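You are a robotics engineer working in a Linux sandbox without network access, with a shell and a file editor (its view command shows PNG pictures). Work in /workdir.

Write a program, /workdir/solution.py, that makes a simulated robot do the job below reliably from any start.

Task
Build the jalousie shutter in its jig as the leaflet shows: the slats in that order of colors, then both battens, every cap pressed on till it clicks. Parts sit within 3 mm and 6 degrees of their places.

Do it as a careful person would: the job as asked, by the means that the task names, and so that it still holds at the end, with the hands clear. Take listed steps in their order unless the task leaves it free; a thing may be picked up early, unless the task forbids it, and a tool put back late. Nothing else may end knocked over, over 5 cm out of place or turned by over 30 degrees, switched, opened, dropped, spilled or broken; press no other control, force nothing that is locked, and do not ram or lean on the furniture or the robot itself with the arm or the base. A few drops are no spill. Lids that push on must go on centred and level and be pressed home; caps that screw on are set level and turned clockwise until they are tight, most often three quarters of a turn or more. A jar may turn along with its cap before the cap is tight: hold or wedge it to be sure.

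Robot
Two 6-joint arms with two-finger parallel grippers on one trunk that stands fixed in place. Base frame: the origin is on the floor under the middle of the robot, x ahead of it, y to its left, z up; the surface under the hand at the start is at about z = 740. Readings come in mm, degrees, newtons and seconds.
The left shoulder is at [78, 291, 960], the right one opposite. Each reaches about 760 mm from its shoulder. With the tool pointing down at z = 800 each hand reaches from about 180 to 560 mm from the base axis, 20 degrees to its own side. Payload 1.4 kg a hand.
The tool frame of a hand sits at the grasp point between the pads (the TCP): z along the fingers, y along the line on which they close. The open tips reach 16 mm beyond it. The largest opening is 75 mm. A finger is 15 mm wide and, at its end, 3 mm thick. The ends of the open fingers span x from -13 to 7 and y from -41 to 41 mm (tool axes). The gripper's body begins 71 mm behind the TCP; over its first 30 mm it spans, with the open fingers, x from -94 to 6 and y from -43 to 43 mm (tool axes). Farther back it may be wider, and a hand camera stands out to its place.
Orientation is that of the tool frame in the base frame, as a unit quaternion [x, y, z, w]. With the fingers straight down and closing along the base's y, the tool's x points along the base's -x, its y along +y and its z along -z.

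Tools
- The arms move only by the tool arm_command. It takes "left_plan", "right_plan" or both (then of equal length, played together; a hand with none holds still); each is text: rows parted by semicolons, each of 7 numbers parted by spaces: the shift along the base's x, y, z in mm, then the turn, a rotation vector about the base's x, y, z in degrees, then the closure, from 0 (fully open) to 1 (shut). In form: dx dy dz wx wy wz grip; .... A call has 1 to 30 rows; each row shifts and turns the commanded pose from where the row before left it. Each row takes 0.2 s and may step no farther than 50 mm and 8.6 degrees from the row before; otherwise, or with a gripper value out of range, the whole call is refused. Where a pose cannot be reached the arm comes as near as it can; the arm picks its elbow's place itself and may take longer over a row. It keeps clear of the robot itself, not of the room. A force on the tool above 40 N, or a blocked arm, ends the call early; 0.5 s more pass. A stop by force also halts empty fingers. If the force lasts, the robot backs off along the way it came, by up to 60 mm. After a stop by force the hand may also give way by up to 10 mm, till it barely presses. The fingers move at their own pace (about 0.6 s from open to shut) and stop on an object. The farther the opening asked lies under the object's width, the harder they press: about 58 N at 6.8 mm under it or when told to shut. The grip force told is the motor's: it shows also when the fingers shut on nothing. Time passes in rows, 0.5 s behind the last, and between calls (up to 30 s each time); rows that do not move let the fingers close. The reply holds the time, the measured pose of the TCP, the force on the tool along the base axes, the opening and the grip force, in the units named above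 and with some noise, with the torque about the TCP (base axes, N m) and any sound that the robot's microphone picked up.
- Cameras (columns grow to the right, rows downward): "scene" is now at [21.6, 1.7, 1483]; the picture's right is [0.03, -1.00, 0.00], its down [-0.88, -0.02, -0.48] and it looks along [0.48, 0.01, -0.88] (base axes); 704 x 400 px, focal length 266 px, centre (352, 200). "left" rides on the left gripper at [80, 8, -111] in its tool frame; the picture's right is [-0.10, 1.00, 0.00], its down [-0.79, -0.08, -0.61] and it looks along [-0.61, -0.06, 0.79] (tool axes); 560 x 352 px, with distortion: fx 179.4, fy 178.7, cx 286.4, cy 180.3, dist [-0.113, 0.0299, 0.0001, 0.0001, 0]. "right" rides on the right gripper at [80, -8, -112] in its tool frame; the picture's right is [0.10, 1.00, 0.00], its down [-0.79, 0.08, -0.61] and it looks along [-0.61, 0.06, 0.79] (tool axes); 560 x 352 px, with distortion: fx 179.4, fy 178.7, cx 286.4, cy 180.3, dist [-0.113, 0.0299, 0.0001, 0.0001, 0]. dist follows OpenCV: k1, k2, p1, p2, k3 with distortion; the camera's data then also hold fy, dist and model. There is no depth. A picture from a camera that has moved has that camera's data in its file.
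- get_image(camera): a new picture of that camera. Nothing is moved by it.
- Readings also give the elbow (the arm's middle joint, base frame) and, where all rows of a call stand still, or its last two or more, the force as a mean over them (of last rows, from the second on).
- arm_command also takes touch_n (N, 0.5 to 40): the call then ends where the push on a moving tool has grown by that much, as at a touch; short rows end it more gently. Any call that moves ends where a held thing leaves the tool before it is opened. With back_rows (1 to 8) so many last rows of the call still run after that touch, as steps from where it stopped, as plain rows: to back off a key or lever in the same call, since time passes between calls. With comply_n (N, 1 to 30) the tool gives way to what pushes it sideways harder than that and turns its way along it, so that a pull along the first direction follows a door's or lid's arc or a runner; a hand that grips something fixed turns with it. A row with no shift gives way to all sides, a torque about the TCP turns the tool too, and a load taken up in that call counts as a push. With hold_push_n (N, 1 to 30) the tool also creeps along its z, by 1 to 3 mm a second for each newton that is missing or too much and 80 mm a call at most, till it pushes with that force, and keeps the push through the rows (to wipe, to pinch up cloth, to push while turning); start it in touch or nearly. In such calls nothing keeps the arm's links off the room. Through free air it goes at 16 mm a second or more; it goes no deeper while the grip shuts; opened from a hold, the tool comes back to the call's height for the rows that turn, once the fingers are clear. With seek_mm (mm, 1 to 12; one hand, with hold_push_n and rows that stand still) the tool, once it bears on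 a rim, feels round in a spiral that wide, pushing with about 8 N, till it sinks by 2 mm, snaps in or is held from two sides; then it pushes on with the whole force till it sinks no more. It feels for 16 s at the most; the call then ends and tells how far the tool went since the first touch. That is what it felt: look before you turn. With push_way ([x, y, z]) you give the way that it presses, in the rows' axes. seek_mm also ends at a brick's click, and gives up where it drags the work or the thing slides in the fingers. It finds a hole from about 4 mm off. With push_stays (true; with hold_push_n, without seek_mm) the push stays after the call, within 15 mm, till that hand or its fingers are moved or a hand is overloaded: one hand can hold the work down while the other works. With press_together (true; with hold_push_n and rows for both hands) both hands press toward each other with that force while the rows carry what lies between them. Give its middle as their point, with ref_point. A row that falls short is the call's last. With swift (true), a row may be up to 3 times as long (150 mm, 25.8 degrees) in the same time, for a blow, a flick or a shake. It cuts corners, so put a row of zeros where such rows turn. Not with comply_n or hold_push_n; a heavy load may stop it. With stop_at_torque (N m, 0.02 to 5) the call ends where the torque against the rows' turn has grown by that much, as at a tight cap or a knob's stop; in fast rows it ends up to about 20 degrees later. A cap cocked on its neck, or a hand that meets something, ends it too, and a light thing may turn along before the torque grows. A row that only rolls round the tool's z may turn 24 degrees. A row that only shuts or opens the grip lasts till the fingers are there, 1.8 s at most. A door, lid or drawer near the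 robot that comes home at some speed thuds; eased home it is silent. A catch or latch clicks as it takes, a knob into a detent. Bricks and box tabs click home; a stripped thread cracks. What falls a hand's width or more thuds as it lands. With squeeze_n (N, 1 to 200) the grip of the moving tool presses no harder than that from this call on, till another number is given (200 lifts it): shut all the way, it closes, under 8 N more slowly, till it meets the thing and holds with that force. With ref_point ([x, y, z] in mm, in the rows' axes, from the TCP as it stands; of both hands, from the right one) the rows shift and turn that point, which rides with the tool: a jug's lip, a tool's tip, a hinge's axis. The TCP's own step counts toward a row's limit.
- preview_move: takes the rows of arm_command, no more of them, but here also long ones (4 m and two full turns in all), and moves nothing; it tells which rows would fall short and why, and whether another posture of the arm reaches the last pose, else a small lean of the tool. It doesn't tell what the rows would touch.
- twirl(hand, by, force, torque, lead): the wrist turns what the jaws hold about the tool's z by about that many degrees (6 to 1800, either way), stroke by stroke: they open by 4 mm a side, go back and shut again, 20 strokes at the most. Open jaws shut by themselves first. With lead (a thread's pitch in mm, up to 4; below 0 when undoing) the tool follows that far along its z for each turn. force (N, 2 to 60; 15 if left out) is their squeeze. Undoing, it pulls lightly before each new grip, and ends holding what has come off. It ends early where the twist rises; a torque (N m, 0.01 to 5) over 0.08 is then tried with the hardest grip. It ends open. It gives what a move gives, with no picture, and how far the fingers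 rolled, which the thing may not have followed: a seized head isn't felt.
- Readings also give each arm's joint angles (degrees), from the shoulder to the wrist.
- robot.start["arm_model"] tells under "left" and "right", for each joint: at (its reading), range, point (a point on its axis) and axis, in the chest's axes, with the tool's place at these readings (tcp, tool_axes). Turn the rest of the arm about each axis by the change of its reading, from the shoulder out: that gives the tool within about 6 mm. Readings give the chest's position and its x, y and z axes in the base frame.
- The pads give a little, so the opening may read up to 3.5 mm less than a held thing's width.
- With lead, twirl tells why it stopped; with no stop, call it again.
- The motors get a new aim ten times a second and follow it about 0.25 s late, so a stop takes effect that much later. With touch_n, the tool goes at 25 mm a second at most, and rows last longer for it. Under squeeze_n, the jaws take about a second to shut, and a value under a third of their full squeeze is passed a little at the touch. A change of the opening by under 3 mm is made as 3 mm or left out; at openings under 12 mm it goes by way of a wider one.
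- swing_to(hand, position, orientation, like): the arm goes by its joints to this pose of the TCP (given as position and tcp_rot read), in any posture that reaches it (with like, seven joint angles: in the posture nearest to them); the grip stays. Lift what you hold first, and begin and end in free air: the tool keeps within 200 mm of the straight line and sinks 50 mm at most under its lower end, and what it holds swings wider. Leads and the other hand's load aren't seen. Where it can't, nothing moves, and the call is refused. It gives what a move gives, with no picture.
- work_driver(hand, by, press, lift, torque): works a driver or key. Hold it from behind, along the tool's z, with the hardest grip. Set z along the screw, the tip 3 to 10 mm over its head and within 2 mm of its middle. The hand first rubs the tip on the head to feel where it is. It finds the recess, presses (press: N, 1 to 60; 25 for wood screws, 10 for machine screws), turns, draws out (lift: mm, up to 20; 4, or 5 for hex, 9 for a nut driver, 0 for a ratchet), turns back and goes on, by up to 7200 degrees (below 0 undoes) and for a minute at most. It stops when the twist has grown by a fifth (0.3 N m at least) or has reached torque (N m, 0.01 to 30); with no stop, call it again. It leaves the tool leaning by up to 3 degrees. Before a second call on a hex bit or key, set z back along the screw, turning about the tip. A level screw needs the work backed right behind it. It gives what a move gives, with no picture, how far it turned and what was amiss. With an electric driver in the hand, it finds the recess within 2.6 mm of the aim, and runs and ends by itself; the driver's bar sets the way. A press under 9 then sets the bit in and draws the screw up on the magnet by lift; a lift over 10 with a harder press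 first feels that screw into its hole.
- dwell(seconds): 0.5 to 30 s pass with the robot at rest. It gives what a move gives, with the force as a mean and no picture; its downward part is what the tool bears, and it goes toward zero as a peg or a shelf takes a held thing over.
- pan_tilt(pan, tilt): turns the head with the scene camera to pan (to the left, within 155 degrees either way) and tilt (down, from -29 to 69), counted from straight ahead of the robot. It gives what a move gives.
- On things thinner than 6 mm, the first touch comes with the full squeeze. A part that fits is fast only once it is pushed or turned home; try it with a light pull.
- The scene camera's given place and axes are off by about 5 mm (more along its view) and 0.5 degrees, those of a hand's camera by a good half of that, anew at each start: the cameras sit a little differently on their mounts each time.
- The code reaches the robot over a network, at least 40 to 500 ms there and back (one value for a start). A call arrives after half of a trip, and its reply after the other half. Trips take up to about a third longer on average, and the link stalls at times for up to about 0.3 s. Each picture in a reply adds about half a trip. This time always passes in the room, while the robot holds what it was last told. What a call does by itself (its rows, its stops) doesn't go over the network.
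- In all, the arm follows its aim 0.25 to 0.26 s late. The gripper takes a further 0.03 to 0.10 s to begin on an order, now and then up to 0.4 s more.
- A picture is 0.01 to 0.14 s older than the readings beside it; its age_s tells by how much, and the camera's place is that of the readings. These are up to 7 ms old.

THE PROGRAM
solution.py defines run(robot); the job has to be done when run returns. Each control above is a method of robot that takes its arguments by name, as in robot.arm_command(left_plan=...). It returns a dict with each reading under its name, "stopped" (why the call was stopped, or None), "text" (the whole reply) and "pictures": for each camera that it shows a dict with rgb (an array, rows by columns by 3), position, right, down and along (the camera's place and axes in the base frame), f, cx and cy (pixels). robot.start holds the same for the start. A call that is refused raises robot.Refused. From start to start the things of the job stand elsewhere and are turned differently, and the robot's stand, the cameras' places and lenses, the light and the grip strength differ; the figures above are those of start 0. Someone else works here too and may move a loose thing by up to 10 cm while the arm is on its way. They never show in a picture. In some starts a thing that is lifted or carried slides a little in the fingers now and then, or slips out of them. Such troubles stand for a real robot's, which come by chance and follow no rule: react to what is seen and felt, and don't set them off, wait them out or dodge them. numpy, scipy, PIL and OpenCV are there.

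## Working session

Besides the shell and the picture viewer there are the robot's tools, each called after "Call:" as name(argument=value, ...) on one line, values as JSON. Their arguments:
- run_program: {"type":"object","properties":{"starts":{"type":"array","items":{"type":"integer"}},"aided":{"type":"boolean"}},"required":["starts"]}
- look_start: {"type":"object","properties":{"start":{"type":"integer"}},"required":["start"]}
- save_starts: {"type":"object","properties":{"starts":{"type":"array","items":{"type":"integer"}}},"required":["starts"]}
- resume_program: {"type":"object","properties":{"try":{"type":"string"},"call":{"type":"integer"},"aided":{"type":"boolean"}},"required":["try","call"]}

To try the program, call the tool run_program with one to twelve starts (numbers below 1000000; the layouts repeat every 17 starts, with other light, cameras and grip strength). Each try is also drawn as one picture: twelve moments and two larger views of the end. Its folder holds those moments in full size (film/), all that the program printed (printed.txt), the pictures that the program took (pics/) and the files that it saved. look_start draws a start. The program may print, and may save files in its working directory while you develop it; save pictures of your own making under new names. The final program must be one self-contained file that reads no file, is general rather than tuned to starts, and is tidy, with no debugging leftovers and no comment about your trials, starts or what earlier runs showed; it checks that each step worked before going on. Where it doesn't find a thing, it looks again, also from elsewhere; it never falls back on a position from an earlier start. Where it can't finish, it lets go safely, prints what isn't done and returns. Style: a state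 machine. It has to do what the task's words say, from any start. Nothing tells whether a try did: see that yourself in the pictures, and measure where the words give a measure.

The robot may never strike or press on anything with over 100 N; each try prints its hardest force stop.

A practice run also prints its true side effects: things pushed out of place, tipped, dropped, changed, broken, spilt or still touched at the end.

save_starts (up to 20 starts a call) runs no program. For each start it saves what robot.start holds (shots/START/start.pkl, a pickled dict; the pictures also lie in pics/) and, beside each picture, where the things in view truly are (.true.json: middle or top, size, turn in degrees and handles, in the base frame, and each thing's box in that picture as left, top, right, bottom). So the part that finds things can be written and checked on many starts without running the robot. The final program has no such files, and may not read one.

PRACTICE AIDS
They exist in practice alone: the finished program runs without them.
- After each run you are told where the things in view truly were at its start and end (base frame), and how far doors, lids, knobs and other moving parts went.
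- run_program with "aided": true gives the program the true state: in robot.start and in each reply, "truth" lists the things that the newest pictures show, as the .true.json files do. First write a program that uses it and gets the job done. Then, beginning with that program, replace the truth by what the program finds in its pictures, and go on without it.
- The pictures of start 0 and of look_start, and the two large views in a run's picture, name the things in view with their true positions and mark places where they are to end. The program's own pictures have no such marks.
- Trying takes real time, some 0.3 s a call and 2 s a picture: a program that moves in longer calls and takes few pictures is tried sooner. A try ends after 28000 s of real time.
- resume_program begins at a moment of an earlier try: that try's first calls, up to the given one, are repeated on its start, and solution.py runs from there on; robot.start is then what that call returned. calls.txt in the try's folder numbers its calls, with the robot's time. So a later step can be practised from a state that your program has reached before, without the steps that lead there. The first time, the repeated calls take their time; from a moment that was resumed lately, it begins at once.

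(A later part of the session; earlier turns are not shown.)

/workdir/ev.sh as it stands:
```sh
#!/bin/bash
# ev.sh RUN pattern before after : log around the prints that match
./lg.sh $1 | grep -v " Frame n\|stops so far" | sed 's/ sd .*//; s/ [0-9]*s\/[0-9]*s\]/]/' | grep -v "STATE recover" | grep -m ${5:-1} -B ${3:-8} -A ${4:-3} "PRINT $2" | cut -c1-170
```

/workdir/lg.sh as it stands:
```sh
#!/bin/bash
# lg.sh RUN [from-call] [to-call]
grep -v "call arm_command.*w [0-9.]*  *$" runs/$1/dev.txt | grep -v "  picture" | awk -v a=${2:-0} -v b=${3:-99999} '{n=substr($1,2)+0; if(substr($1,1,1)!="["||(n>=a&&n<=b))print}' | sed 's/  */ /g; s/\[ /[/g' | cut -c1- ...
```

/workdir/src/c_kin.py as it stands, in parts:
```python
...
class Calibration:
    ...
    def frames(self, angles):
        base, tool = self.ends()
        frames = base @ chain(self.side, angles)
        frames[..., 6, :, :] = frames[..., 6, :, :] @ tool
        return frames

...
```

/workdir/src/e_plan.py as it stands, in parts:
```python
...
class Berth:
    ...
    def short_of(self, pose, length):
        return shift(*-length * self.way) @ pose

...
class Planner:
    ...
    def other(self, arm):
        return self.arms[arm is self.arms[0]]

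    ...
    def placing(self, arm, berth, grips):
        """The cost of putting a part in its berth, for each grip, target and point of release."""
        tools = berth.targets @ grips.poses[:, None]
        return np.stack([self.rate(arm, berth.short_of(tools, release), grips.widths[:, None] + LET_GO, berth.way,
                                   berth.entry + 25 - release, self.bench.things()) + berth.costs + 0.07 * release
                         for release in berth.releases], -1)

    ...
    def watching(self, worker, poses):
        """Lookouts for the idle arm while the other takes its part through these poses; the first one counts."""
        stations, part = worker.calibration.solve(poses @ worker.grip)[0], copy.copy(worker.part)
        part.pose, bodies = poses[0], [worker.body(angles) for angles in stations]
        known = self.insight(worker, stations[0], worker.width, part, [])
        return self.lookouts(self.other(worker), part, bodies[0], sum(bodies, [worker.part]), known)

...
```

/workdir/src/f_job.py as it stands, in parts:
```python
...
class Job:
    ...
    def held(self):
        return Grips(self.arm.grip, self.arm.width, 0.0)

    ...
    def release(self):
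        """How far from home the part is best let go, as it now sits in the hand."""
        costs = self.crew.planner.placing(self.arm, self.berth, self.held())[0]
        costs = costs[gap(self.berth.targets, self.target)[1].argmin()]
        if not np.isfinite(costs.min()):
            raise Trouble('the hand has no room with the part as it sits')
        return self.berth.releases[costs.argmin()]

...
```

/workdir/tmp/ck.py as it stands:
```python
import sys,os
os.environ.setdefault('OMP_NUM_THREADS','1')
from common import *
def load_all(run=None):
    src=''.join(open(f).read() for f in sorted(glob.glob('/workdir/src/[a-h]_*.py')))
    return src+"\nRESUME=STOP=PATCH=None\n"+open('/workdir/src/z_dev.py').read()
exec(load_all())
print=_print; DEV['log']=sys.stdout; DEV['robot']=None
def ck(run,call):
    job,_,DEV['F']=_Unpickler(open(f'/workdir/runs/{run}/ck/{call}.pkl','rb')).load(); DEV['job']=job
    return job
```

```bash
cd /workdir; ./ev.sh 029_start128 "hand_over" 12 14 | cut -c1-200; ./ev.sh 029_start124 "align: the hand" 8 3; ./ev.sh 029_start128 "insert: slat 6 does" 8 28 | grep -v " f[0-9]* Slat"; cd tmp; cat > t72.py <<'EOF'
exec(open('ck.py').read())
for run,call in (('029_start126',350),('029_start110',303),('029_start110',428),('027_start107',198)):
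    job=ck(run,call); crew,arm,berth=job.crew,job.arm,job.berth; pl=crew.planner; w=crew.other(arm)
    job.target = berth.targets[pl.placing(arm, berth, job.held())[0].min(1).argmin()]
    poses = np.array([berth.short_of(job.target, l) for l in (berth.entry + 3, berth.entry + 25, job.release())])
    t=time.time(); A=pl.watching(arm,poses); print(berth.name,len(A),((w.calibration.frames(A[:3])[:,6]@w.calibration.mount)[:,:3,3]-poses[0][:3,3]).round().tolist(),'%.1fs'%(time.time()-t))
EOF
OMP_NUM_THREADS=1 python3 t72.py
```

```text
[405] f236 Batten n=63 share=0.53 merit=0.37 [(62, 118)] moved [1.58 -1.51 -0.85 -0.09 -0.33 -0.36]
[405] f237 Batten n=63 share=0.53 merit=0.37 [(60, 118)] moved [1.62 -1.14 -0.88 -0.04 -0.61 -0.19]
[405] f238 Batten n=71 share=0.63 merit=0.46 [(69, 112)] moved [0.94 12.65 -0.22 3.66 -15.68 9.05]
[405] locate True [-124.1 33.1 229.2] truth err [-0.1 13.1 1.2]
[407] settled right [0.66 -0.06 0.72 0.14 0.08 0.22] q [-2. 18. 111. -28. 30. 44.]
[408] f240 Batten n=40 share=0.49 merit=0.33 [(40, 82)] moved [1.81 -2.7 1.89 -0.19 -0.12 0.18]
[408] locate False [-124.1 33.1 229.2] truth err [-0.1 13.1 0.2]
[409] settled right [-0.15 -0.27 -0.53 -0.18 0.06 -0.04] q [2. 21. 108. -30. 34. 45.]
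[410] f242 Batten n=38 share=0.46 merit=0.31 [(37, 82)] moved [0.18 -0.53 0.75 -0.06 -0.01 0.03]
[410] locate False [-124.1 33.1 229.2] truth err [-0.1 13.1 0.2]
[411] settled right [-0.34 -0.07 -0.47 -0.12 -0.35 -0.21] q [4. 24. 106. -31. 37. 46.]
[412] call arm_command right 4 F [-0.7, -0.5, 0.5] w 8.0 stopped in row 4 (left hand): the held thing left the tool; the commanded pose is now the measured one ['stopped 
[412] PRINT hand_over: stopped in row 4 (left hand): the held thing left the tool; the commanded pose is now the measured one
[414] line end left [5.33 1.15 4.06 -0.01 -1.64 0.43]
[416] line end right [0.22 0.16 0.82 0.39 -0.01 -0.04]
[416] STATE survey the far batten left
[418] call swing_to right 1 F [5.2, 0.4, -1.2] w 15.2 
[420] stock gr[49, -275, 4] gr[-227, -72, 4] br[-73, -461, 7] br[109, -360, 7] br[-22, -190, 7] br[-155, -251, 7]
[420] STATE choose the far batten left
[420] chose left [417. -94. 744.] pad [-20. 0. 2.] z [0.41 0. -0.91] cost [12.81]
[420] STATE pick the far batten left
[422] f245 Batten n=80 share=1.00 merit=1.00 [(80, 80)] moved [-0.56 0.62 -0.11 0.05 0. 0.34]
[422] locate True [-227.1 -71.8 4.4] truth err [-1.1 -1.8 0.4]
[422] f246 Cap n=23 share=0.96 merit=0.91 [(23, 24)] moved [0.36 -1.01 0.4 0. -0. 0. ]
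[422] locate True [-154.6 -251.5 7.4] truth err [-1.6 -1.5 0.4]
[425] settled left [2.04 0.27 0.9 -0.17 -0.39 0.05] q [42. 58. 65. 42. 71. -42.]
[426] f248 Batten n=81 share=1.00 merit=1.00 [(81, 81)] moved [-0.01 -0.11 0.18 0. 0. 0.01]
[339] f202 Batten n=117 share=0.71 merit=0.63 [(76, 111), (41, 53)] moved [0.37 2.58 1.85 0.72 -1.68 -0.24]
[339] f203 Batten n=121 share=0.73 merit=0.66 [(78, 111), (43, 54)] moved [0.4 2.6 1.89 0.73 -2.09 -0.27]
[339] locate True [-82. 3.7 73.9] truth err [-0. -0.3 0.9] in berth axes [3.71 -0.47 22.44 -2.32 -0.7 -0.05]
[343] settled right [-0.15 -0.42 0.1 -0.01 0.12 -0.06] q [29. 59. 56. 43. 53. -53.]
[345] f205 Batten n=107 share=0.65 merit=0.52 [(67, 111), (41, 54)] moved [0.01 0.17 -0.16 0.04 0.74 -0.06]
[345] f206 Batten n=117 share=0.71 merit=0.60 [(75, 111), (41, 54)] moved [0.16 0.39 2.09 0.08 -8.52 -0.06]
[345] f207 Batten n=117 share=0.71 merit=0.59 [(77, 111), (39, 54)] moved [0.2 0.51 2.13 0.06 -9.29 -0.09]
[345] locate True [-82.9 0.2 73.4] truth err [1.1 0.2 2.4] in berth axes [0.19 0.35 21.88 -8.36 -0.04 -0.08]
[345] PRINT align: the hand has no room with the part as it sits
[346] line end right [-2.64 0.09 0.96 -0.13 0.69 0.15]
[346] STATE carry the near batten right
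[346] STATE hand_over the near batten right
[339] settled right [-0.47 -0.22 0.22 0.09 0.13 0.09] q [29. 56. 70. 2. 90. 42.]
[341] locate True [-0.2 58.3 71.5] truth err [-1.2 2.3 1.5] in berth axes [-0.16 0.36 55.42 0.06 0.27 0.2 ]
[341] STATE insert slat 6 right
[342] line end right [3.87 2.13 5.99 0.48 -1.33 -0.16]
[343] line end right [4.12 0.39 9.92 0.45 -1.43 -0.19]
[343] PRINT insert: slat 6 does not go in
[344] line end right [-0.39 0.15 -1.83 -0.09 0.18 -0.13]
[344] STATE carry slat 6 right
[344] STATE present slat 6 right
[349] locate True [-1.8 45.6 86.3] truth err [-0.8 2.6 1.3] in berth axes [-1.75 -1.6 74.81 -0.15 0.76 -0.17]
[349] STATE align slat 6 right
[354] settled right [-1.23 0.5 -0.89 0.07 0.28 0.04] q [29. 56. 71. -0. 91. 42.]
[356] locate True [-1.5 58.3 70.1] truth err [-0.5 2.3 2.1] in berth axes [-1.51 -0.44 54.31 -0.09 -0.56 -0.02]
[357] settled right [-0.03 0.28 -0.19 0.01 -0.07 0.03] q [29. 56. 70. 1. 90. 42.]
[357] STATE insert slat 6 right
[358] line end right [3.76 1.59 6.32 0.62 -1.4 -0.07]
[359] line end right [7.05 2.77 9.46 0.93 -2.32 -0.18]
[361] locate True [8.7 68.3 65.8] truth err [-0.3 -0.7 -0.2] in berth axes [8.72 5.3 45.01 1.2 -2.71 -1.64]
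[362] line end right [8.39 2. 9.76 0.97 -2.44 -0.77]
[363] line end right [5.8 0.65 6.89 0.62 -1.56 -0.13]
[364] line end right [6.56 -0.42 7.81 -0.06 -2.07 0.69]
[366] locate True [7.9 69.1 64.8] truth err [-0.1 0.1 0.8] in berth axes [7.87 5.38 43.77 0.33 -1.17 2.36]
the far batten 122 [[-33.0, 211.0, -3.0], [-50.0, 236.0, 40.0], [-87.0, 217.0, 129.0]] 2.4s
the near batten 121 [[-125.0, 176.0, 82.0], [-137.0, 166.0, 54.0], [-151.0, 176.0, 96.0]] 2.6s
cap 3 121 [[-138.0, 170.0, 36.0], [-65.0, 182.0, -1.0], [-186.0, 159.0, 41.0]] 3.3s
slat 4 32 [[-5.0, -290.0, 24.0], [-97.0, -307.0, 21.0], [-149.0, -352.0, 41.0]] 1.2s
```

```bash
cd /workdir; ls; wc -l src/*.py; cat build.py
```

```text
build.py
dev.txt
ev.sh
kin0.py
lg.sh
mont.py
ovz.py
pics
runs
shots
solution.py
src
start0
tmp
zoom.py
   292 src/a_geo.py
   286 src/b_see.py
    67 src/base0.py
   387 src/c_kin.py
   159 src/d_survey.py
   484 src/e_plan.py
   688 src/f_job.py
   166 src/z_dev.py
  2529 total
import sys,glob
args=dict(a.split('=',1) for a in sys.argv[1:] if '=' in a)
src=''.join(open(f).read() for f in sorted(glob.glob('/workdir/src/[a-h]_*.py')))
if 'final' not in sys.argv:
    src+='\nRESUME, STOP, PATCH = %r, %r, %r\n'%(args.get('resume') and '/workdir/runs/'+args['resume'],args.get('stop'),args.get('patch'))+open('/workdir/src/z_dev.py').read()
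    if 'extra' in args: src+=open(args['extra']).read()
compile(src,'solution.py','exec')
open('/workdir/solution.py','w').write(src); print(len(src.split('\n')),'lines')
```

```bash
cd /workdir; cat src/a_geo.py src/b_see.py
```

```text
"""Builds the jalousie shutter in its jig: six slats, two battens, four caps.

The shutter frame is the reference for everything. Cameras and parts are located by fitting
the edges of solid models to the pictures, and each arm is calibrated against the frame as
it works. Lengths are in mm, angles in degrees, and poses are 4 x 4 matrices in the base frame.
"""
import contextlib
import copy
import itertools
import re

import cv2
import numpy as np
from scipy.linalg import block_diag, eigvalsh
from scipy.sparse.csgraph import dijkstra
from scipy.spatial import ConvexHull
from scipy.spatial.transform import Rotation

X, Y, Z = 0, 1, 2
TABLE = 740.0


# ---------------------------------------------------------------- poses

def shift(x=0.0, y=0.0, z=0.0):
    offset = np.stack(np.broadcast_arrays(x, y, z), -1)
    pose = np.tile(np.eye(4), offset.shape[:-1] + (1, 1))
    pose[..., :3, 3] = offset
    return pose


def turn(axis, degrees):
    angle = np.radians(degrees)
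    i, j = (axis + 1) % 3, (axis + 2) % 3
    pose = np.tile(np.eye(4), np.shape(angle) + (1, 1))
    pose[..., i, i] = pose[..., j, j] = np.cos(angle)
    pose[..., j, i], pose[..., i, j] = np.sin(angle), -np.sin(angle)
    return pose


def inverse(pose):
    return np.linalg.inv(pose)


def carry(pose, points):
    return points @ np.swapaxes(pose[..., :3, :3], -1, -2) + pose[..., None, :3, 3]


def difference(start, end):
    """The shift and the rotation vector, along the base axes, from one pose to another."""
    rotation = Rotation.from_matrix(end[..., :3, :3] @ np.swapaxes(start[..., :3, :3], -1, -2))
    return np.concatenate([end[..., :3, 3] - start[..., :3, 3], rotation.as_rotvec(degrees=True)], -1)


def moved(pose, step):
    """A pose after a shift and a turn, both along the base axes."""
    step = np.asarray(step, float)
    result = pose.copy()
    result[..., :3, :3] = Rotation.from_rotvec(step[..., 3:], degrees=True).as_matrix() @ pose[..., :3, :3]
    result[..., :3, 3] += step[..., :3]
    return result


def gap(start, end):
    """The distance and the angle between two poses."""
    step = difference(start, end)
    return norm(step[..., :3]), norm(step[..., 3:])


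def norm(vectors):
    return np.linalg.norm(vectors, axis=-1)


def unit(vectors):
    return vectors / (norm(vectors)[..., None] + 1e-9)


def grid(*axes):
    return np.array(list(itertools.product(*axes)), float)


DOWN = turn(Y, 180.0)


# ---------------------------------------------------------------- solids

class Solid:
    """A convex body, given by its corners."""

    def __init__(self, corners):
        hull = ConvexHull(corners)
        self.corners = hull.points[hull.vertices]
        self.middle = (self.corners.min(0) + self.corners.max(0)) / 2
        self.extent = self.corners.max(0) - self.middle
        self.triangles = hull.points[hull.simplices]
        self.planes, face = np.unique(hull.equations.round(5) + 0.0, axis=0, return_inverse=True)
        edges = [(np.delete(hull.simplices[a], k), face[a], face[b])
                 for a, beside in enumerate(hull.neighbors) for k, b in enumerate(beside) if face[a] < face[b]]
        self.edges = hull.points[np.array([edge[0] for edge in edges])]
        self.sides = np.array([edge[1:] for edge in edges])

    def distance(self, points):
        """A lower bound of the distance from each point; negative inside."""
        heights = self.planes[:, :3] @ np.reshape(points, (-1, 3)).T + self.planes[:, 3:]
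        return heights.max(0).reshape(np.shape(points)[:-1])

    def hides(self, points, eye, grown):
        """Tells for each point whether the grown solid lies between it and the eye."""
        height = points @ self.planes[:, :3].T + self.planes[:, 3] - grown
        rise = (eye - points) @ self.planes[:, :3].T + 1e-9
        crossing = -height / rise
        enters = np.where(rise < 0, crossing, 3.0 / norm(eye - points)[:, None]).max(1)
        return enters < np.where(rise > 0, crossing, 1.0).min(1)

    def outline(self, eye, spacing, rounding):
        """Rows of point, tangent and inward direction along the silhouette, evenly spread as the eye sees them."""
        facing = self.planes[:, :3] @ eye + self.planes[:, 3] > 0
        on_rim, rows = facing[self.sides[:, 0]] != facing[self.sides[:, 1]], []
        for (a, b), faces in zip(self.edges[on_rim], self.planes[self.sides[on_rim], :3].sum(1)):
            outward = unit(np.cross(a - eye, b - a))
            outward *= np.sign(outward @ faces)
            count = max(1, round(norm(b - a) / spacing), round(norm(unit(a - eye) - unit(b - eye)) / 0.03))
            odds = (np.arange(count) + 0.5) * norm(a - eye) / ((count - np.arange(count) - 0.5) * norm(b - eye))
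            points = a + np.outer(odds / (1 + odds), b - a) + rounding * (outward - faces)
            rows += [(point, unit(b - a), -outward) for point in points]
        return np.reshape(rows, (-1, 3, 3))

    def skin(self, spacing):
        """Points spread over the surface."""
        points = [self.corners]
        for triangle in self.triangles:
            count = int(norm(triangle - np.roll(triangle, 1, 0)).max() / spacing * 2) + 1
            shares = np.array([(i, j, count - i - j) for i in range(count + 1) for j in range(count + 1 - i)])
            points.append(shares @ triangle / count)
        points = np.vstack(points)
        first = np.unique((points / spacing).round(), axis=0, return_index=True)[1]
        return points[np.union1d(first, np.arange(len(self.corners)))]


def along(a, b, spacing):
    count = max(1, int(norm(b - a) / spacing + 0.5))
    return a + (b - a) * (np.arange(count)[:, None] + 0.5) / count


def box(xs, ys, zs):
    return Solid(grid(xs, ys, zs))


def lathe(profile, x=0.0, y=0.0, facets=16):
    angles = np.linspace(0, 2 * np.pi, facets, endpoint=False)
    return Solid([(x + r * np.cos(a), y + r * np.sin(a), z) for r, z in profile for a in angles])


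class Thing:
    """A rigid thing in the room. One with a colour can be located by its edges."""
    spacing, rounding = 6.0, 0.0

    def __init__(self, solids, pose, colour=None):
        self.solids, self.pose, self.colour = solids, pose, colour

    def edges(self, eye):
        return np.concatenate([solid.outline(eye, self.spacing, self.rounding) for solid in self.solids])

    def place(self):
        return self.pose[:3, 3]


def distance(points, things, far=60.0):
    """About how far each point is from the nearest thing, up to `far`."""
    flat = np.reshape(points, (-1, 3))
    columns, result = np.ascontiguousarray(flat.T, np.float32), np.full(len(flat), far)
    low, high = columns.min(1, initial=np.inf), columns.max(1, initial=-np.inf)
    for thing in things:
        for solid in thing.solids:
            middle, reach = carry(thing.pose, solid.middle[None])[0], np.abs(thing.pose[:3, :3]) @ solid.extent + far
            if (middle - reach < high).all() and (middle + reach > low).all():
                near = np.flatnonzero((np.abs(columns - middle[:, None].astype(np.float32)) < reach[:, None]).all(0))
                result[near] = np.minimum(result[near], solid.distance(carry(inverse(thing.pose), flat[near])))
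    return result.reshape(np.shape(points)[:-1])


# ---------------------------------------------------------------- the kit

FRAME_HALF, FRAME_INSIDE, FRAME_TOP = (98.0, 152.0), (66.7, 122.0), 47.0
GROOVES, GROOVE_SLANT, GROOVE_WIDTH = -105.0 + 36.0 * np.arange(6), 35.0, 7.8
PINS, PIN_RADIUS, PIN_TOP = grid((82.5, -82.5), (-110.0, 110.0)), 2.8, 64.0
SLAT_HALF = np.array([75.0, 3.5, 23.0])
BATTEN_HALF = np.array([152.0, 15.5, 4.5])
CAP_RADIUS, CAP_HEIGHT = 8.0, 14.0
MOUTH = np.array([[0.0, 0.0, -CAP_HEIGHT / 2]])
SLAT_STANDS, HOLDER_PITCH = 31.0, 40.0
SLAT_COLOURS = ('red', 'yellow', 'blue')


class Frame(Thing):
    """The shutter frame, with its origin on the table, x across its rails and y toward its knob."""

    def __init__(self, pose):
        (xo, yo), (xi, yi), top = FRAME_HALF, FRAME_INSIDE, FRAME_TOP
        solids = [box((s * xi, s * xo), (-yo, yo), (0, top)) for s in (1, -1)]
        solids += [box((-xo, xo), (s * yi, s * yo), (0, top)) for s in (1, -1)]
        solids.append(lathe([(10, top), (10, 65)], y=137.0, facets=8))
        super().__init__(solids, pose, 'white')
        up, slope = (0, 0, 1), np.tan(np.radians(GROOVE_SLANT))
        half = GROOVE_WIDTH / 2 / np.cos(np.radians(GROOVE_SLANT))
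        lines = [((-xo, -148, top), (-xo, 148, top), (1, 0, 0), up), ((-xo, -115, 0), (-xo, 115, 0), up, (-1, 0, 0))]
        for s in (1, -1):
            lines += [((-94, s * yo, top), (94, s * yo, top), (0, -s, 0), up),
                      ((-63, s * yi, top), (63, s * yi, top), (0, s, 0), up),
                      ((-60, s * yi, 0), (60, s * yi, 0), up, (0, -s, 0)),
                      ((s * xi, -115, 0), (s * xi, 115, 0), up, (-s, 0, 0)),
                      ((s * xi, 90, top), (s * xi, 118, top), (s, 0, 0), up)]
            lines += [((s * xi, y + 11, top), (s * xi, y + 24, top), (s, 0, 0), up) for y in GROOVES[:-1]]
            lines += [((s * xi, y + w * half + slope * (top - 8), 8), (s * xi, y + w * half + slope * 10, top - 10),
                       (0, w, 0), (-s, 0, 0)) for y in GROOVES for w in (1, -1)]
        self.marks = np.array([(point, unit(b - a), bright, face) for a, b, bright, face in np.array(lines, float)
                               for point in along(a, b, 6.0 if a[Z] + b[Z] else 18.0)])

    def edges(self, eye):
        facing = (unit(eye - self.marks[:, 0]) * self.marks[:, 3]).sum(1) > 0.12
        return self.marks[facing, :3]


class Jig(Thing):
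    def __init__(self, pose):
        corners = [box((x * 72, x * 122), (y * 126, y * 176), (0, 12)) for x, y in grid((1, -1), (1, -1))]
        super().__init__(corners, pose)


class Pin(Thing):
    SOLID = lathe([(PIN_RADIUS, FRAME_TOP), (PIN_RADIUS, PIN_TOP - 0.6), (PIN_RADIUS - 0.6, PIN_TOP)], facets=10)
    spacing = 1.6

    def __init__(self, pose):
        super().__init__([self.SOLID], pose, 'bronze')

    def edges(self, eye):
        """From afar it is too thin to be measured."""
        return super().edges(eye) if norm(eye) < 380 else np.zeros((0, 3, 3))


class Slat(Thing):
    """Its x runs along its length, y through its thickness and z across its width."""
    SOLID, rounding = box(*zip(-SLAT_HALF, SLAT_HALF)), 1.0

    def __init__(self, pose, colour):
        super().__init__([self.SOLID], pose, colour)

    def stands(self):
        return abs(self.pose[Z, Z]) > 0.9


class Holder(Thing):
    """The piece of the holder that a slat stands in."""
    SOLIDS = [box((-45, 45), (-HOLDER_PITCH / 2, HOLDER_PITCH / 2), (-SLAT_STANDS, 22 - SLAT_STANDS))]

    def __init__(self, slat_pose):
        super().__init__(self.SOLIDS, slat_pose)


class Batten(Thing):
    """Its x runs along its length, y across its width and z along its holes."""
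    SOLID, rounding = box(*zip(-BATTEN_HALF, BATTEN_HALF)), 1.0

    def __init__(self, pose):
        super().__init__([self.SOLID], pose, 'green')


class Cap(Thing):
    """Its z runs from its mouth to its dome."""
    SOLID = lathe([(CAP_RADIUS, -7), (CAP_RADIUS, 3.6), (6.6, 5.2), (3.5, 6.5), (0.5, 7)])
    spacing = 2.0

    def __init__(self, pose):
        super().__init__([self.SOLID], pose, 'brass')

    def stands(self):
        return self.pose[Z, Z] > 0.9

    def edges(self, eye):
        """From nearby the dome's outline is lost in its glints."""
        rows = super().edges(eye)
        return rows[(rows[:, 0, Z] < 3.5) | (norm(eye) > 400)]


class Leaflet(Thing):
    """It stands on its lower edge; its y runs to the left and its z up the sheet."""
    LEAN, RAISED = 30.0, 13.0
    SOLIDS = [box((0, 4), (-210, 210), (0, 297))]

    def __init__(self, pose):
        super().__init__(self.SOLIDS, pose, 'white')


# ---------------------------------------------------------------- pictures

# Hue, its tolerance, and the saturation from which a colour counts in full.
HUES = {'red': (3, 12, 0.5), 'yellow': (48, 10, 0.55), 'blue': (218, 22, 0.35), 'green': (143, 20, 0.24),
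        'brass': (42, 22, 0.45)}
# How far an edge is off in a picture (pixels) and in the model (mm), and how much an outline swells or shifts (pixels).
NOISE, ROUGHNESS, FRINGE = 0.7, 0.4, 0.4


def sample(image, pixels):
    where = pixels.reshape(len(pixels), -1, 2).astype(np.float32)
    values = cv2.remap(image, where[..., 0], where[..., 1], cv2.INTER_LINEAR, borderMode=cv2.BORDER_REPLICATE)
    return values.reshape(pixels.shape[:-1] + image.shape[2:])


def white_balanced(rgb):
    pixels = rgb[::4, ::4].reshape(-1, 3) + 1
    greys = pixels[(pixels.min(1) > 0.75 * pixels.max(1)) & (pixels.min(1) > 50)]
    return rgb / np.median(greys / greys.mean(1, keepdims=True), 0) if len(greys) > 200 else rgb


class Lens:
    def __init__(self, picture):
        self.focal = np.array([picture['f'], picture.get('fy', picture['f'])], float)
        self.centre = np.array([picture['cx'], picture['cy']], float)
        self.distortion = np.array(picture.get('dist', np.zeros(5)), float)
        self.size = np.array(picture['rgb'].shape[1::-1])

    def pixels(self, points):
        """Where points, given in the camera's axes, appear."""
        flat = points[..., :2] / np.maximum(points[..., 2:], 1.0)
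        square = np.minimum((flat ** 2).sum(-1, keepdims=True), 25.0)
        k1, k2, p1, p2, k3 = self.distortion
        skew = 2 * flat[..., :1] * flat[..., 1:] * (p1, p2) + (square + 2 * flat ** 2) * (p2, p1)
        return (flat * (1 + square * (k1 + square * (k2 + square * k3))) + skew) * self.focal + self.centre

    def rays(self, pixels):
        if not len(pixels):
            return np.zeros((0, 3))
        flat = (np.asarray(pixels, float).reshape(-1, 1, 2) - self.centre) / self.focal
        flat = cv2.undistortPointsIter(flat, np.eye(3), self.distortion, None, None, (cv2.TERM_CRITERIA_COUNT, 30, 0))
        return unit(np.c_[flat[:, 0], np.ones(len(flat))])

    def covers(self, points, border=4):
        pixels = self.pixels(points)
        return (points[..., Z] > 15) & (pixels > border).all(-1) & (pixels < self.size - 1 - border).all(-1)


def camera_pose(picture):
    pose = shift(*picture['position'])
    axes = np.array([picture['right'], picture['down'], picture['along']], float).T
    pose[:3, :3] = Rotation.from_matrix(axes).as_matrix()
    return pose


def hidden(points, eye, things, grown):
    result = np.zeros(len(points), bool)
    for thing in things:
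        back = inverse(thing.pose)
        local, local_eye = carry(back, points), carry(back, eye[None])[0]
        for solid in thing.solids:
            result |= solid.hides(local, local_eye, grown)
    return result


class View:
    """A camera at a pose, the robot's parts that may be in its way, and its picture once it is taken."""

    def __init__(self, lens, pose, robot_parts, rgb=None):
        self.lens, self.pose, self.robot_parts, self.shades = lens, pose, robot_parts, {}
        if rgb is not None:
            self.rgb = white_balanced(np.asarray(rgb, np.float32))
            self.hue, saturation, value = cv2.split(cv2.cvtColor(self.rgb, cv2.COLOR_RGB2HSV))
            self.saturation = saturation * value / (value + 8)

    def shade(self, colour):
        """An image that rises by about one from the surroundings into a thing of this colour."""
        if colour not in self.shades:
            if colour not in HUES:
                self.shades[colour] = {'white': self.rgb.min(2) / 20, 'black': self.rgb.max(2) / -30,
                                       'bronze': self.rgb[..., 2] / -20}[colour]
            else:
                hue, tolerance, full = HUES[colour]
                off = np.abs((self.hue - hue + 180) % 360 - 180)
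                self.shades[colour] = (np.clip((tolerance - off) / 5 + 1, 0, 1)
                                       * np.clip(self.saturation / full * 1.6 - 0.6, 0, 1.3))
        return self.shades[colour]

    def project(self, points):
        return self.lens.pixels(carry(inverse(self.pose), points))

    def on_level(self, pixels, height):
        """Where the rays through these pixels meet a level plane."""
        rays, eye = self.lens.rays(pixels) @ self.pose[:3, :3].T, self.pose[:3, 3]
        return eye + rays * (height - eye[Z]) / np.minimum(rays[:, Z:], -1e-3)

    def shows(self, points, others):
        eye = self.pose[:3, 3]
        return (self.lens.covers(carry(inverse(self.pose), points))
                & ~hidden(points, eye, others, 0.5) & ~hidden(points, eye, self.robot_parts, 1.5))

    def before_yellow(self, points, things):
        """Tells which points have a yellow slat in the frame behind them; brass does not stand out from it."""
        eye = self.pose[:3, 3]
        top, floor = (eye + (points - eye) * (height - eye[Z]) / np.minimum(points[:, Z:] - eye[Z], -1.0)
                      for height in (TABLE + FRAME_TOP, TABLE + FRAME_TOP / 2))
        yellow, green = ([thing for thing in things if thing.colour == colour] for colour in ('yellow', 'green'))
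        return hidden(floor, eye, yellow, 3.0) & ~hidden(top, eye, green, -1.5)


class Edges:
    """The edge points of a thing that a view should show."""

    def __init__(self, view, thing, things):
        self.view, self.thing = view, thing
        rows = thing.edges(carry(inverse(thing.pose), view.pose[None, :3, 3])[0])
        points, eye = carry(thing.pose, rows[:, 0]), view.pose[:3, 3]
        shown = (view.shows(points, [other for other in things if other is not thing])
                 & ~hidden(points, eye, [thing], -0.2 - 0.3 * thing.rounding))
        if isinstance(thing, Cap):
            within = carry(thing.pose, rows[:, 0] + 2.5 * rows[:, 2])
            shown &= ~view.before_yellow(points, things) & ~hidden(within, eye, view.robot_parts, 1.5)
        rows = rows[shown]
        self.points = carry(thing.pose, rows[:, 0])
        self.pixels = view.project(self.points)
        slopes = np.stack([(view.project(self.points + 0.01 * axis) - self.pixels) * 100 for axis in np.eye(3)], 2)
        tangent, inward = (np.einsum('nij,nj->ni', slopes, rows[:, k] @ thing.pose[:3, :3].T) for k in (1, 2))
        self.tangents = unit(tangent)
        self.normals = self.tangents[:, ::-1] * (-1, 1)
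        self.normals *= np.sign((self.normals * inward).sum(1))[:, None]
        self.gradients = np.einsum('ni,nij->nj', self.normals, slopes)
        self.tolerances = np.hypot(NOISE, ROUGHNESS * norm(self.gradients))
        self.offsets = self.trust = np.zeros(len(rows))

    def slopes(self, mover):
        """How the points move along their normals, in pixels, as the thing or the camera moves."""
        lever = np.cross(self.points - mover.pose[:3, 3], self.gradients) * np.radians(1)
        return np.c_[self.gradients, lever] * (-1 if mover is self.view else 1)

    def fringes(self, mover):
        """How they move as the whole outline swells, and as the picture of a camera that is taken as known shifts."""
        return np.c_[np.ones(len(self.points)), self.normals * (mover is not self.view)]

    def search(self, reach):
        """Finds the picture's edge near each point, along its normal."""
        if not len(self.points):
            return self
        steps = np.arange(-np.ceil(reach) - 3, np.ceil(reach) + 3.1, 0.5)
        pixels = (self.pixels[:, None, None] + self.normals[:, None, None] * steps[:, None, None]
                  + self.tangents[:, None, None] * np.array([-0.8, 0, 0.8])[:, None])
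        colours = sample(self.view.rgb, pixels).mean(2)
        shade = sample(self.view.shade(self.thing.colour), pixels).mean(2)
        change = colours[:, 2:] - colours[:, :-2]
        change = norm(change[:, :-2] + 2 * change[:, 1:-1] + change[:, 2:]) / 7
        before, peak, after, steps = change[:, :-2], change[:, 1:-1], change[:, 2:], steps[3:-3]
        trust = np.clip(shade[:, 5:-1] - shade[:, :-6], 0, 1) * np.clip(peak / 8 - 0.25, 0, 1)
        trust *= (peak >= before) & (peak > after)
        best = np.arange(len(trust)), (trust * np.sqrt(peak) * np.exp(-0.5 * (steps / reach) ** 2)).argmax(1)
        bend = np.minimum(before[best] - 2 * peak[best] + after[best], -1e-6)
        self.offsets = steps[best[1]] + np.clip(0.25 * (before[best] - after[best]) / bend, -0.5, 0.5)
        self.trust = trust[best]
        return self


def spread(mover, sizes, about=None):
    """The covariance of a pose that may be off by these shifts and turns, along the axes of `about`."""
    about = shift(*mover.pose[:3, 3]) if about is None else about
    axes, slopes = about[:3, :3], np.zeros((6, 6))
    slopes[:3, :3] = slopes[3:, 3:] = axes
    slopes[:3, 3:] = np.cross(axes.T, mover.pose[:3, 3] - about[:3, 3]).T * np.radians(1)
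    return slopes @ np.diag(np.square(sizes)) @ slopes.T


def blur(mover, pairs, things, covariance):
    """By how many pixels the edges may be off."""
    slopes = np.vstack([Edges(view, thing, things).slopes(mover) for view, thing in pairs])
    return np.sqrt(np.percentile(((slopes @ covariance) * slopes).sum(1), 80)) if len(slopes) else 0.0


class Fit:
    """Moves a thing or a camera until the pictured edges agree with the model's.

    `pairs` lists the views and things to compare, and `covariance` tells how far the pose may be off.
    `share` is the part of the edges that agree; `merit` also heeds the direction that has the least support;
    `surprise` tells by how many standard deviations the pose has moved.
    """

    def __init__(self, mover, pairs, things, covariance, guess=np.zeros(6)):
        start, prior = mover.pose, block_diag(inverse(covariance), np.eye(3 * len(pairs)) / FRINGE ** 2)
        mover.pose = moved(start, guess)
        reach = np.clip(blur(mover, pairs, things, covariance) * 1.5, 2, 8)
        for radius in [*np.geomspace(reach, 1.5, 2 + int(np.log(reach) * 2.5)), 1.5]:
            self.edges = [Edges(view, thing, things).search(radius) for view, thing in pairs]
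            offsets, trust, tolerances = (np.concatenate([getattr(edges, name) for edges in self.edges])
                                          for name in ('offsets', 'trust', 'tolerances'))
            fringes = block_diag(*[edges.fringes(mover) for edges in self.edges])
            slopes = np.c_[np.vstack([edges.slopes(mover) for edges in self.edges]), fringes] / tolerances[:, None]
            misses = offsets = offsets / tolerances
            pull = prior[:, :6] @ difference(mover.pose, start)
            for _ in range(5):
                weights = trust / (1 + (1.5 * misses / radius) ** 2) ** 2
                normal = slopes.T @ (slopes * weights[:, None]) + prior
                step = np.linalg.solve(normal, slopes.T @ (weights * offsets) + pull)
                misses = offsets - slopes @ step
            mover.pose = moved(mover.pose, step[:6])
        self.pose, self.covariance = mover.pose, inverse(normal)[:6, :6]
        self.information, self.pull = inverse(self.covariance) - prior[:6, :6], slopes[:, :6].T @ (weights * misses)
        agree = (np.abs(misses) < 1.15) & (trust > 0.25)
        self.count, self.share = int(agree.sum()), agree.sum() / max(len(agree), 1)
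        support = eigvalsh(slopes[agree].T @ slopes[agree] + prior / 20, slopes.T @ slopes + prior / 20)
        self.merit, change = (2 * self.share + support[0]) / 3, difference(start, mover.pose)
        self.surprise = np.sqrt(change @ prior[:6, :6] @ change)


def best_fit(mover, pairs, things, covariance, enough, tries):
    """Fits from the given pose and, until a fit has `enough` merit, from other likely ones."""
    start, best, chance = mover.pose, None, np.random.default_rng(0)
    for attempt in range(tries):
        mover.pose = start
        fit = Fit(mover, pairs, things, covariance, chance.multivariate_normal(np.zeros(6), covariance) * (attempt > 0))
        if best is None or fit.count * fit.merit ** 2 > best.count * best.merit ** 2:
            best = fit
        if best.merit >= enough:
            break
    mover.pose = best.pose
    return best


def hollowness(view, cap, things):
    """How much a dark hole speaks for a cap's mouth being where its pose has it; zero if the mouth is not shown."""
    rings = carry(cap.pose @ turn(Z, np.arange(0.0, 360.0, 20.0)), MOUTH + grid((1.0, 5.8), (0,), (0,)))
    if unit(view.pose[:3, 3] - cap.place()) @ cap.pose[:3, Z] > -0.35 or not view.shows(rings[:, 0], things).all():
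        return 0.0
    hole, ring = sample(view.rgb, view.project(rings))[..., :2].mean(2).T
    return np.clip(0.75 - np.percentile(hole, 25) / (np.percentile(ring, 20) + 1), -0.2, 0.3)


def find_attitude(cap, views, things):
    """Finds whether a cap stands, lies, or rests on its dome."""
    heading, tilt = np.vstack([(0, 0), (0, 180), grid(np.arange(0, 360, 20), (90,))]).T
    height = np.where(tilt == 90, CAP_RADIUS, CAP_HEIGHT / 2)
    others, scores, poses = [thing for thing in things if thing is not cap], [], []
    for cap.pose in shift(*cap.place()[:2], TABLE + height) @ turn(Z, heading) @ turn(Y, tilt):
        fit = Fit(cap, [(view, cap) for view in views], things, spread(cap, (1.5, 1.5, 0.5, 0.3, 0.3, 6)))
        scores.append(fit.share + sum(hollowness(view, cap, others) for view in views) + 0.05 * cap.stands())
        poses.append(fit.pose)
    cap.pose = poses[np.argmax(scores)]
    return scores


def turn_to_frame(view, frame, things, swing):
    """Turns a camera, by up to `swing` about each axis, to where the frame's edges lie best."""
    edges = Edges(view, frame, things)
    if not len(edges.points):
        return
    light = cv2.GaussianBlur(view.rgb.min(2), (0, 0), 1.5)
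    rise = np.dstack([cv2.Sobel(light, cv2.CV_32F, 1, 0), cv2.Sobel(light, cv2.CV_32F, 0, 1)]) / 8
    coarse, fine = np.arange(-swing, swing + 0.1, 1.5), np.arange(-swing, swing + 0.1, 0.6)
    turns = grid(fine, fine, coarse) @ view.pose[:3, :3].T
    flow = np.stack([edges.pixels - view.project(carry(moved(view.pose, np.r_[0, 0, 0, axis]) @ inverse(view.pose),
                                                       edges.points)) for axis in np.eye(3)])
    scores = []
    for part in np.array_split(turns, 8):
        found = sample(rise, edges.pixels + np.tensordot(part, flow, 1))
        scores.append(np.tanh(((found * edges.normals).sum(2) - np.abs((found * edges.tangents).sum(2))) / 4).sum(1))
    view.pose = moved(view.pose, np.r_[0, 0, 0, turns[np.concatenate(scores).argmax()]])


def sweep(view, thing, things, reach, step, yaws=(0.0,), width=1.2):
    """Slides and turns a thing on the table to where its outline stands out most; tells how much it does."""
    steps = np.arange(-reach, reach + 0.1, step)
    offsets, shade = grid(steps, steps, (0,)), view.shade(thing.colour)
    start, best = thing.pose, (0.0, thing.pose)
    for yaw in yaws:
        thing.pose = moved(start, (0, 0, 0, 0, 0, yaw))
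        edges = Edges(view, thing, things)
        few = slice(None, None, len(edges.points) // 70 + 1)
        if len(edges.points) > 5:
            pixels, across = view.project(edges.points[few] + offsets[:, None]), edges.normals[few] * width
            scores = np.clip(sample(shade, pixels + across) - sample(shade, pixels - across), -0.5, 1).mean(1)
            if scores.max() > best[0]:
                best = scores.max(), shift(*offsets[scores.argmax()]) @ thing.pose
    thing.pose = best[1]
    return best[0]
```

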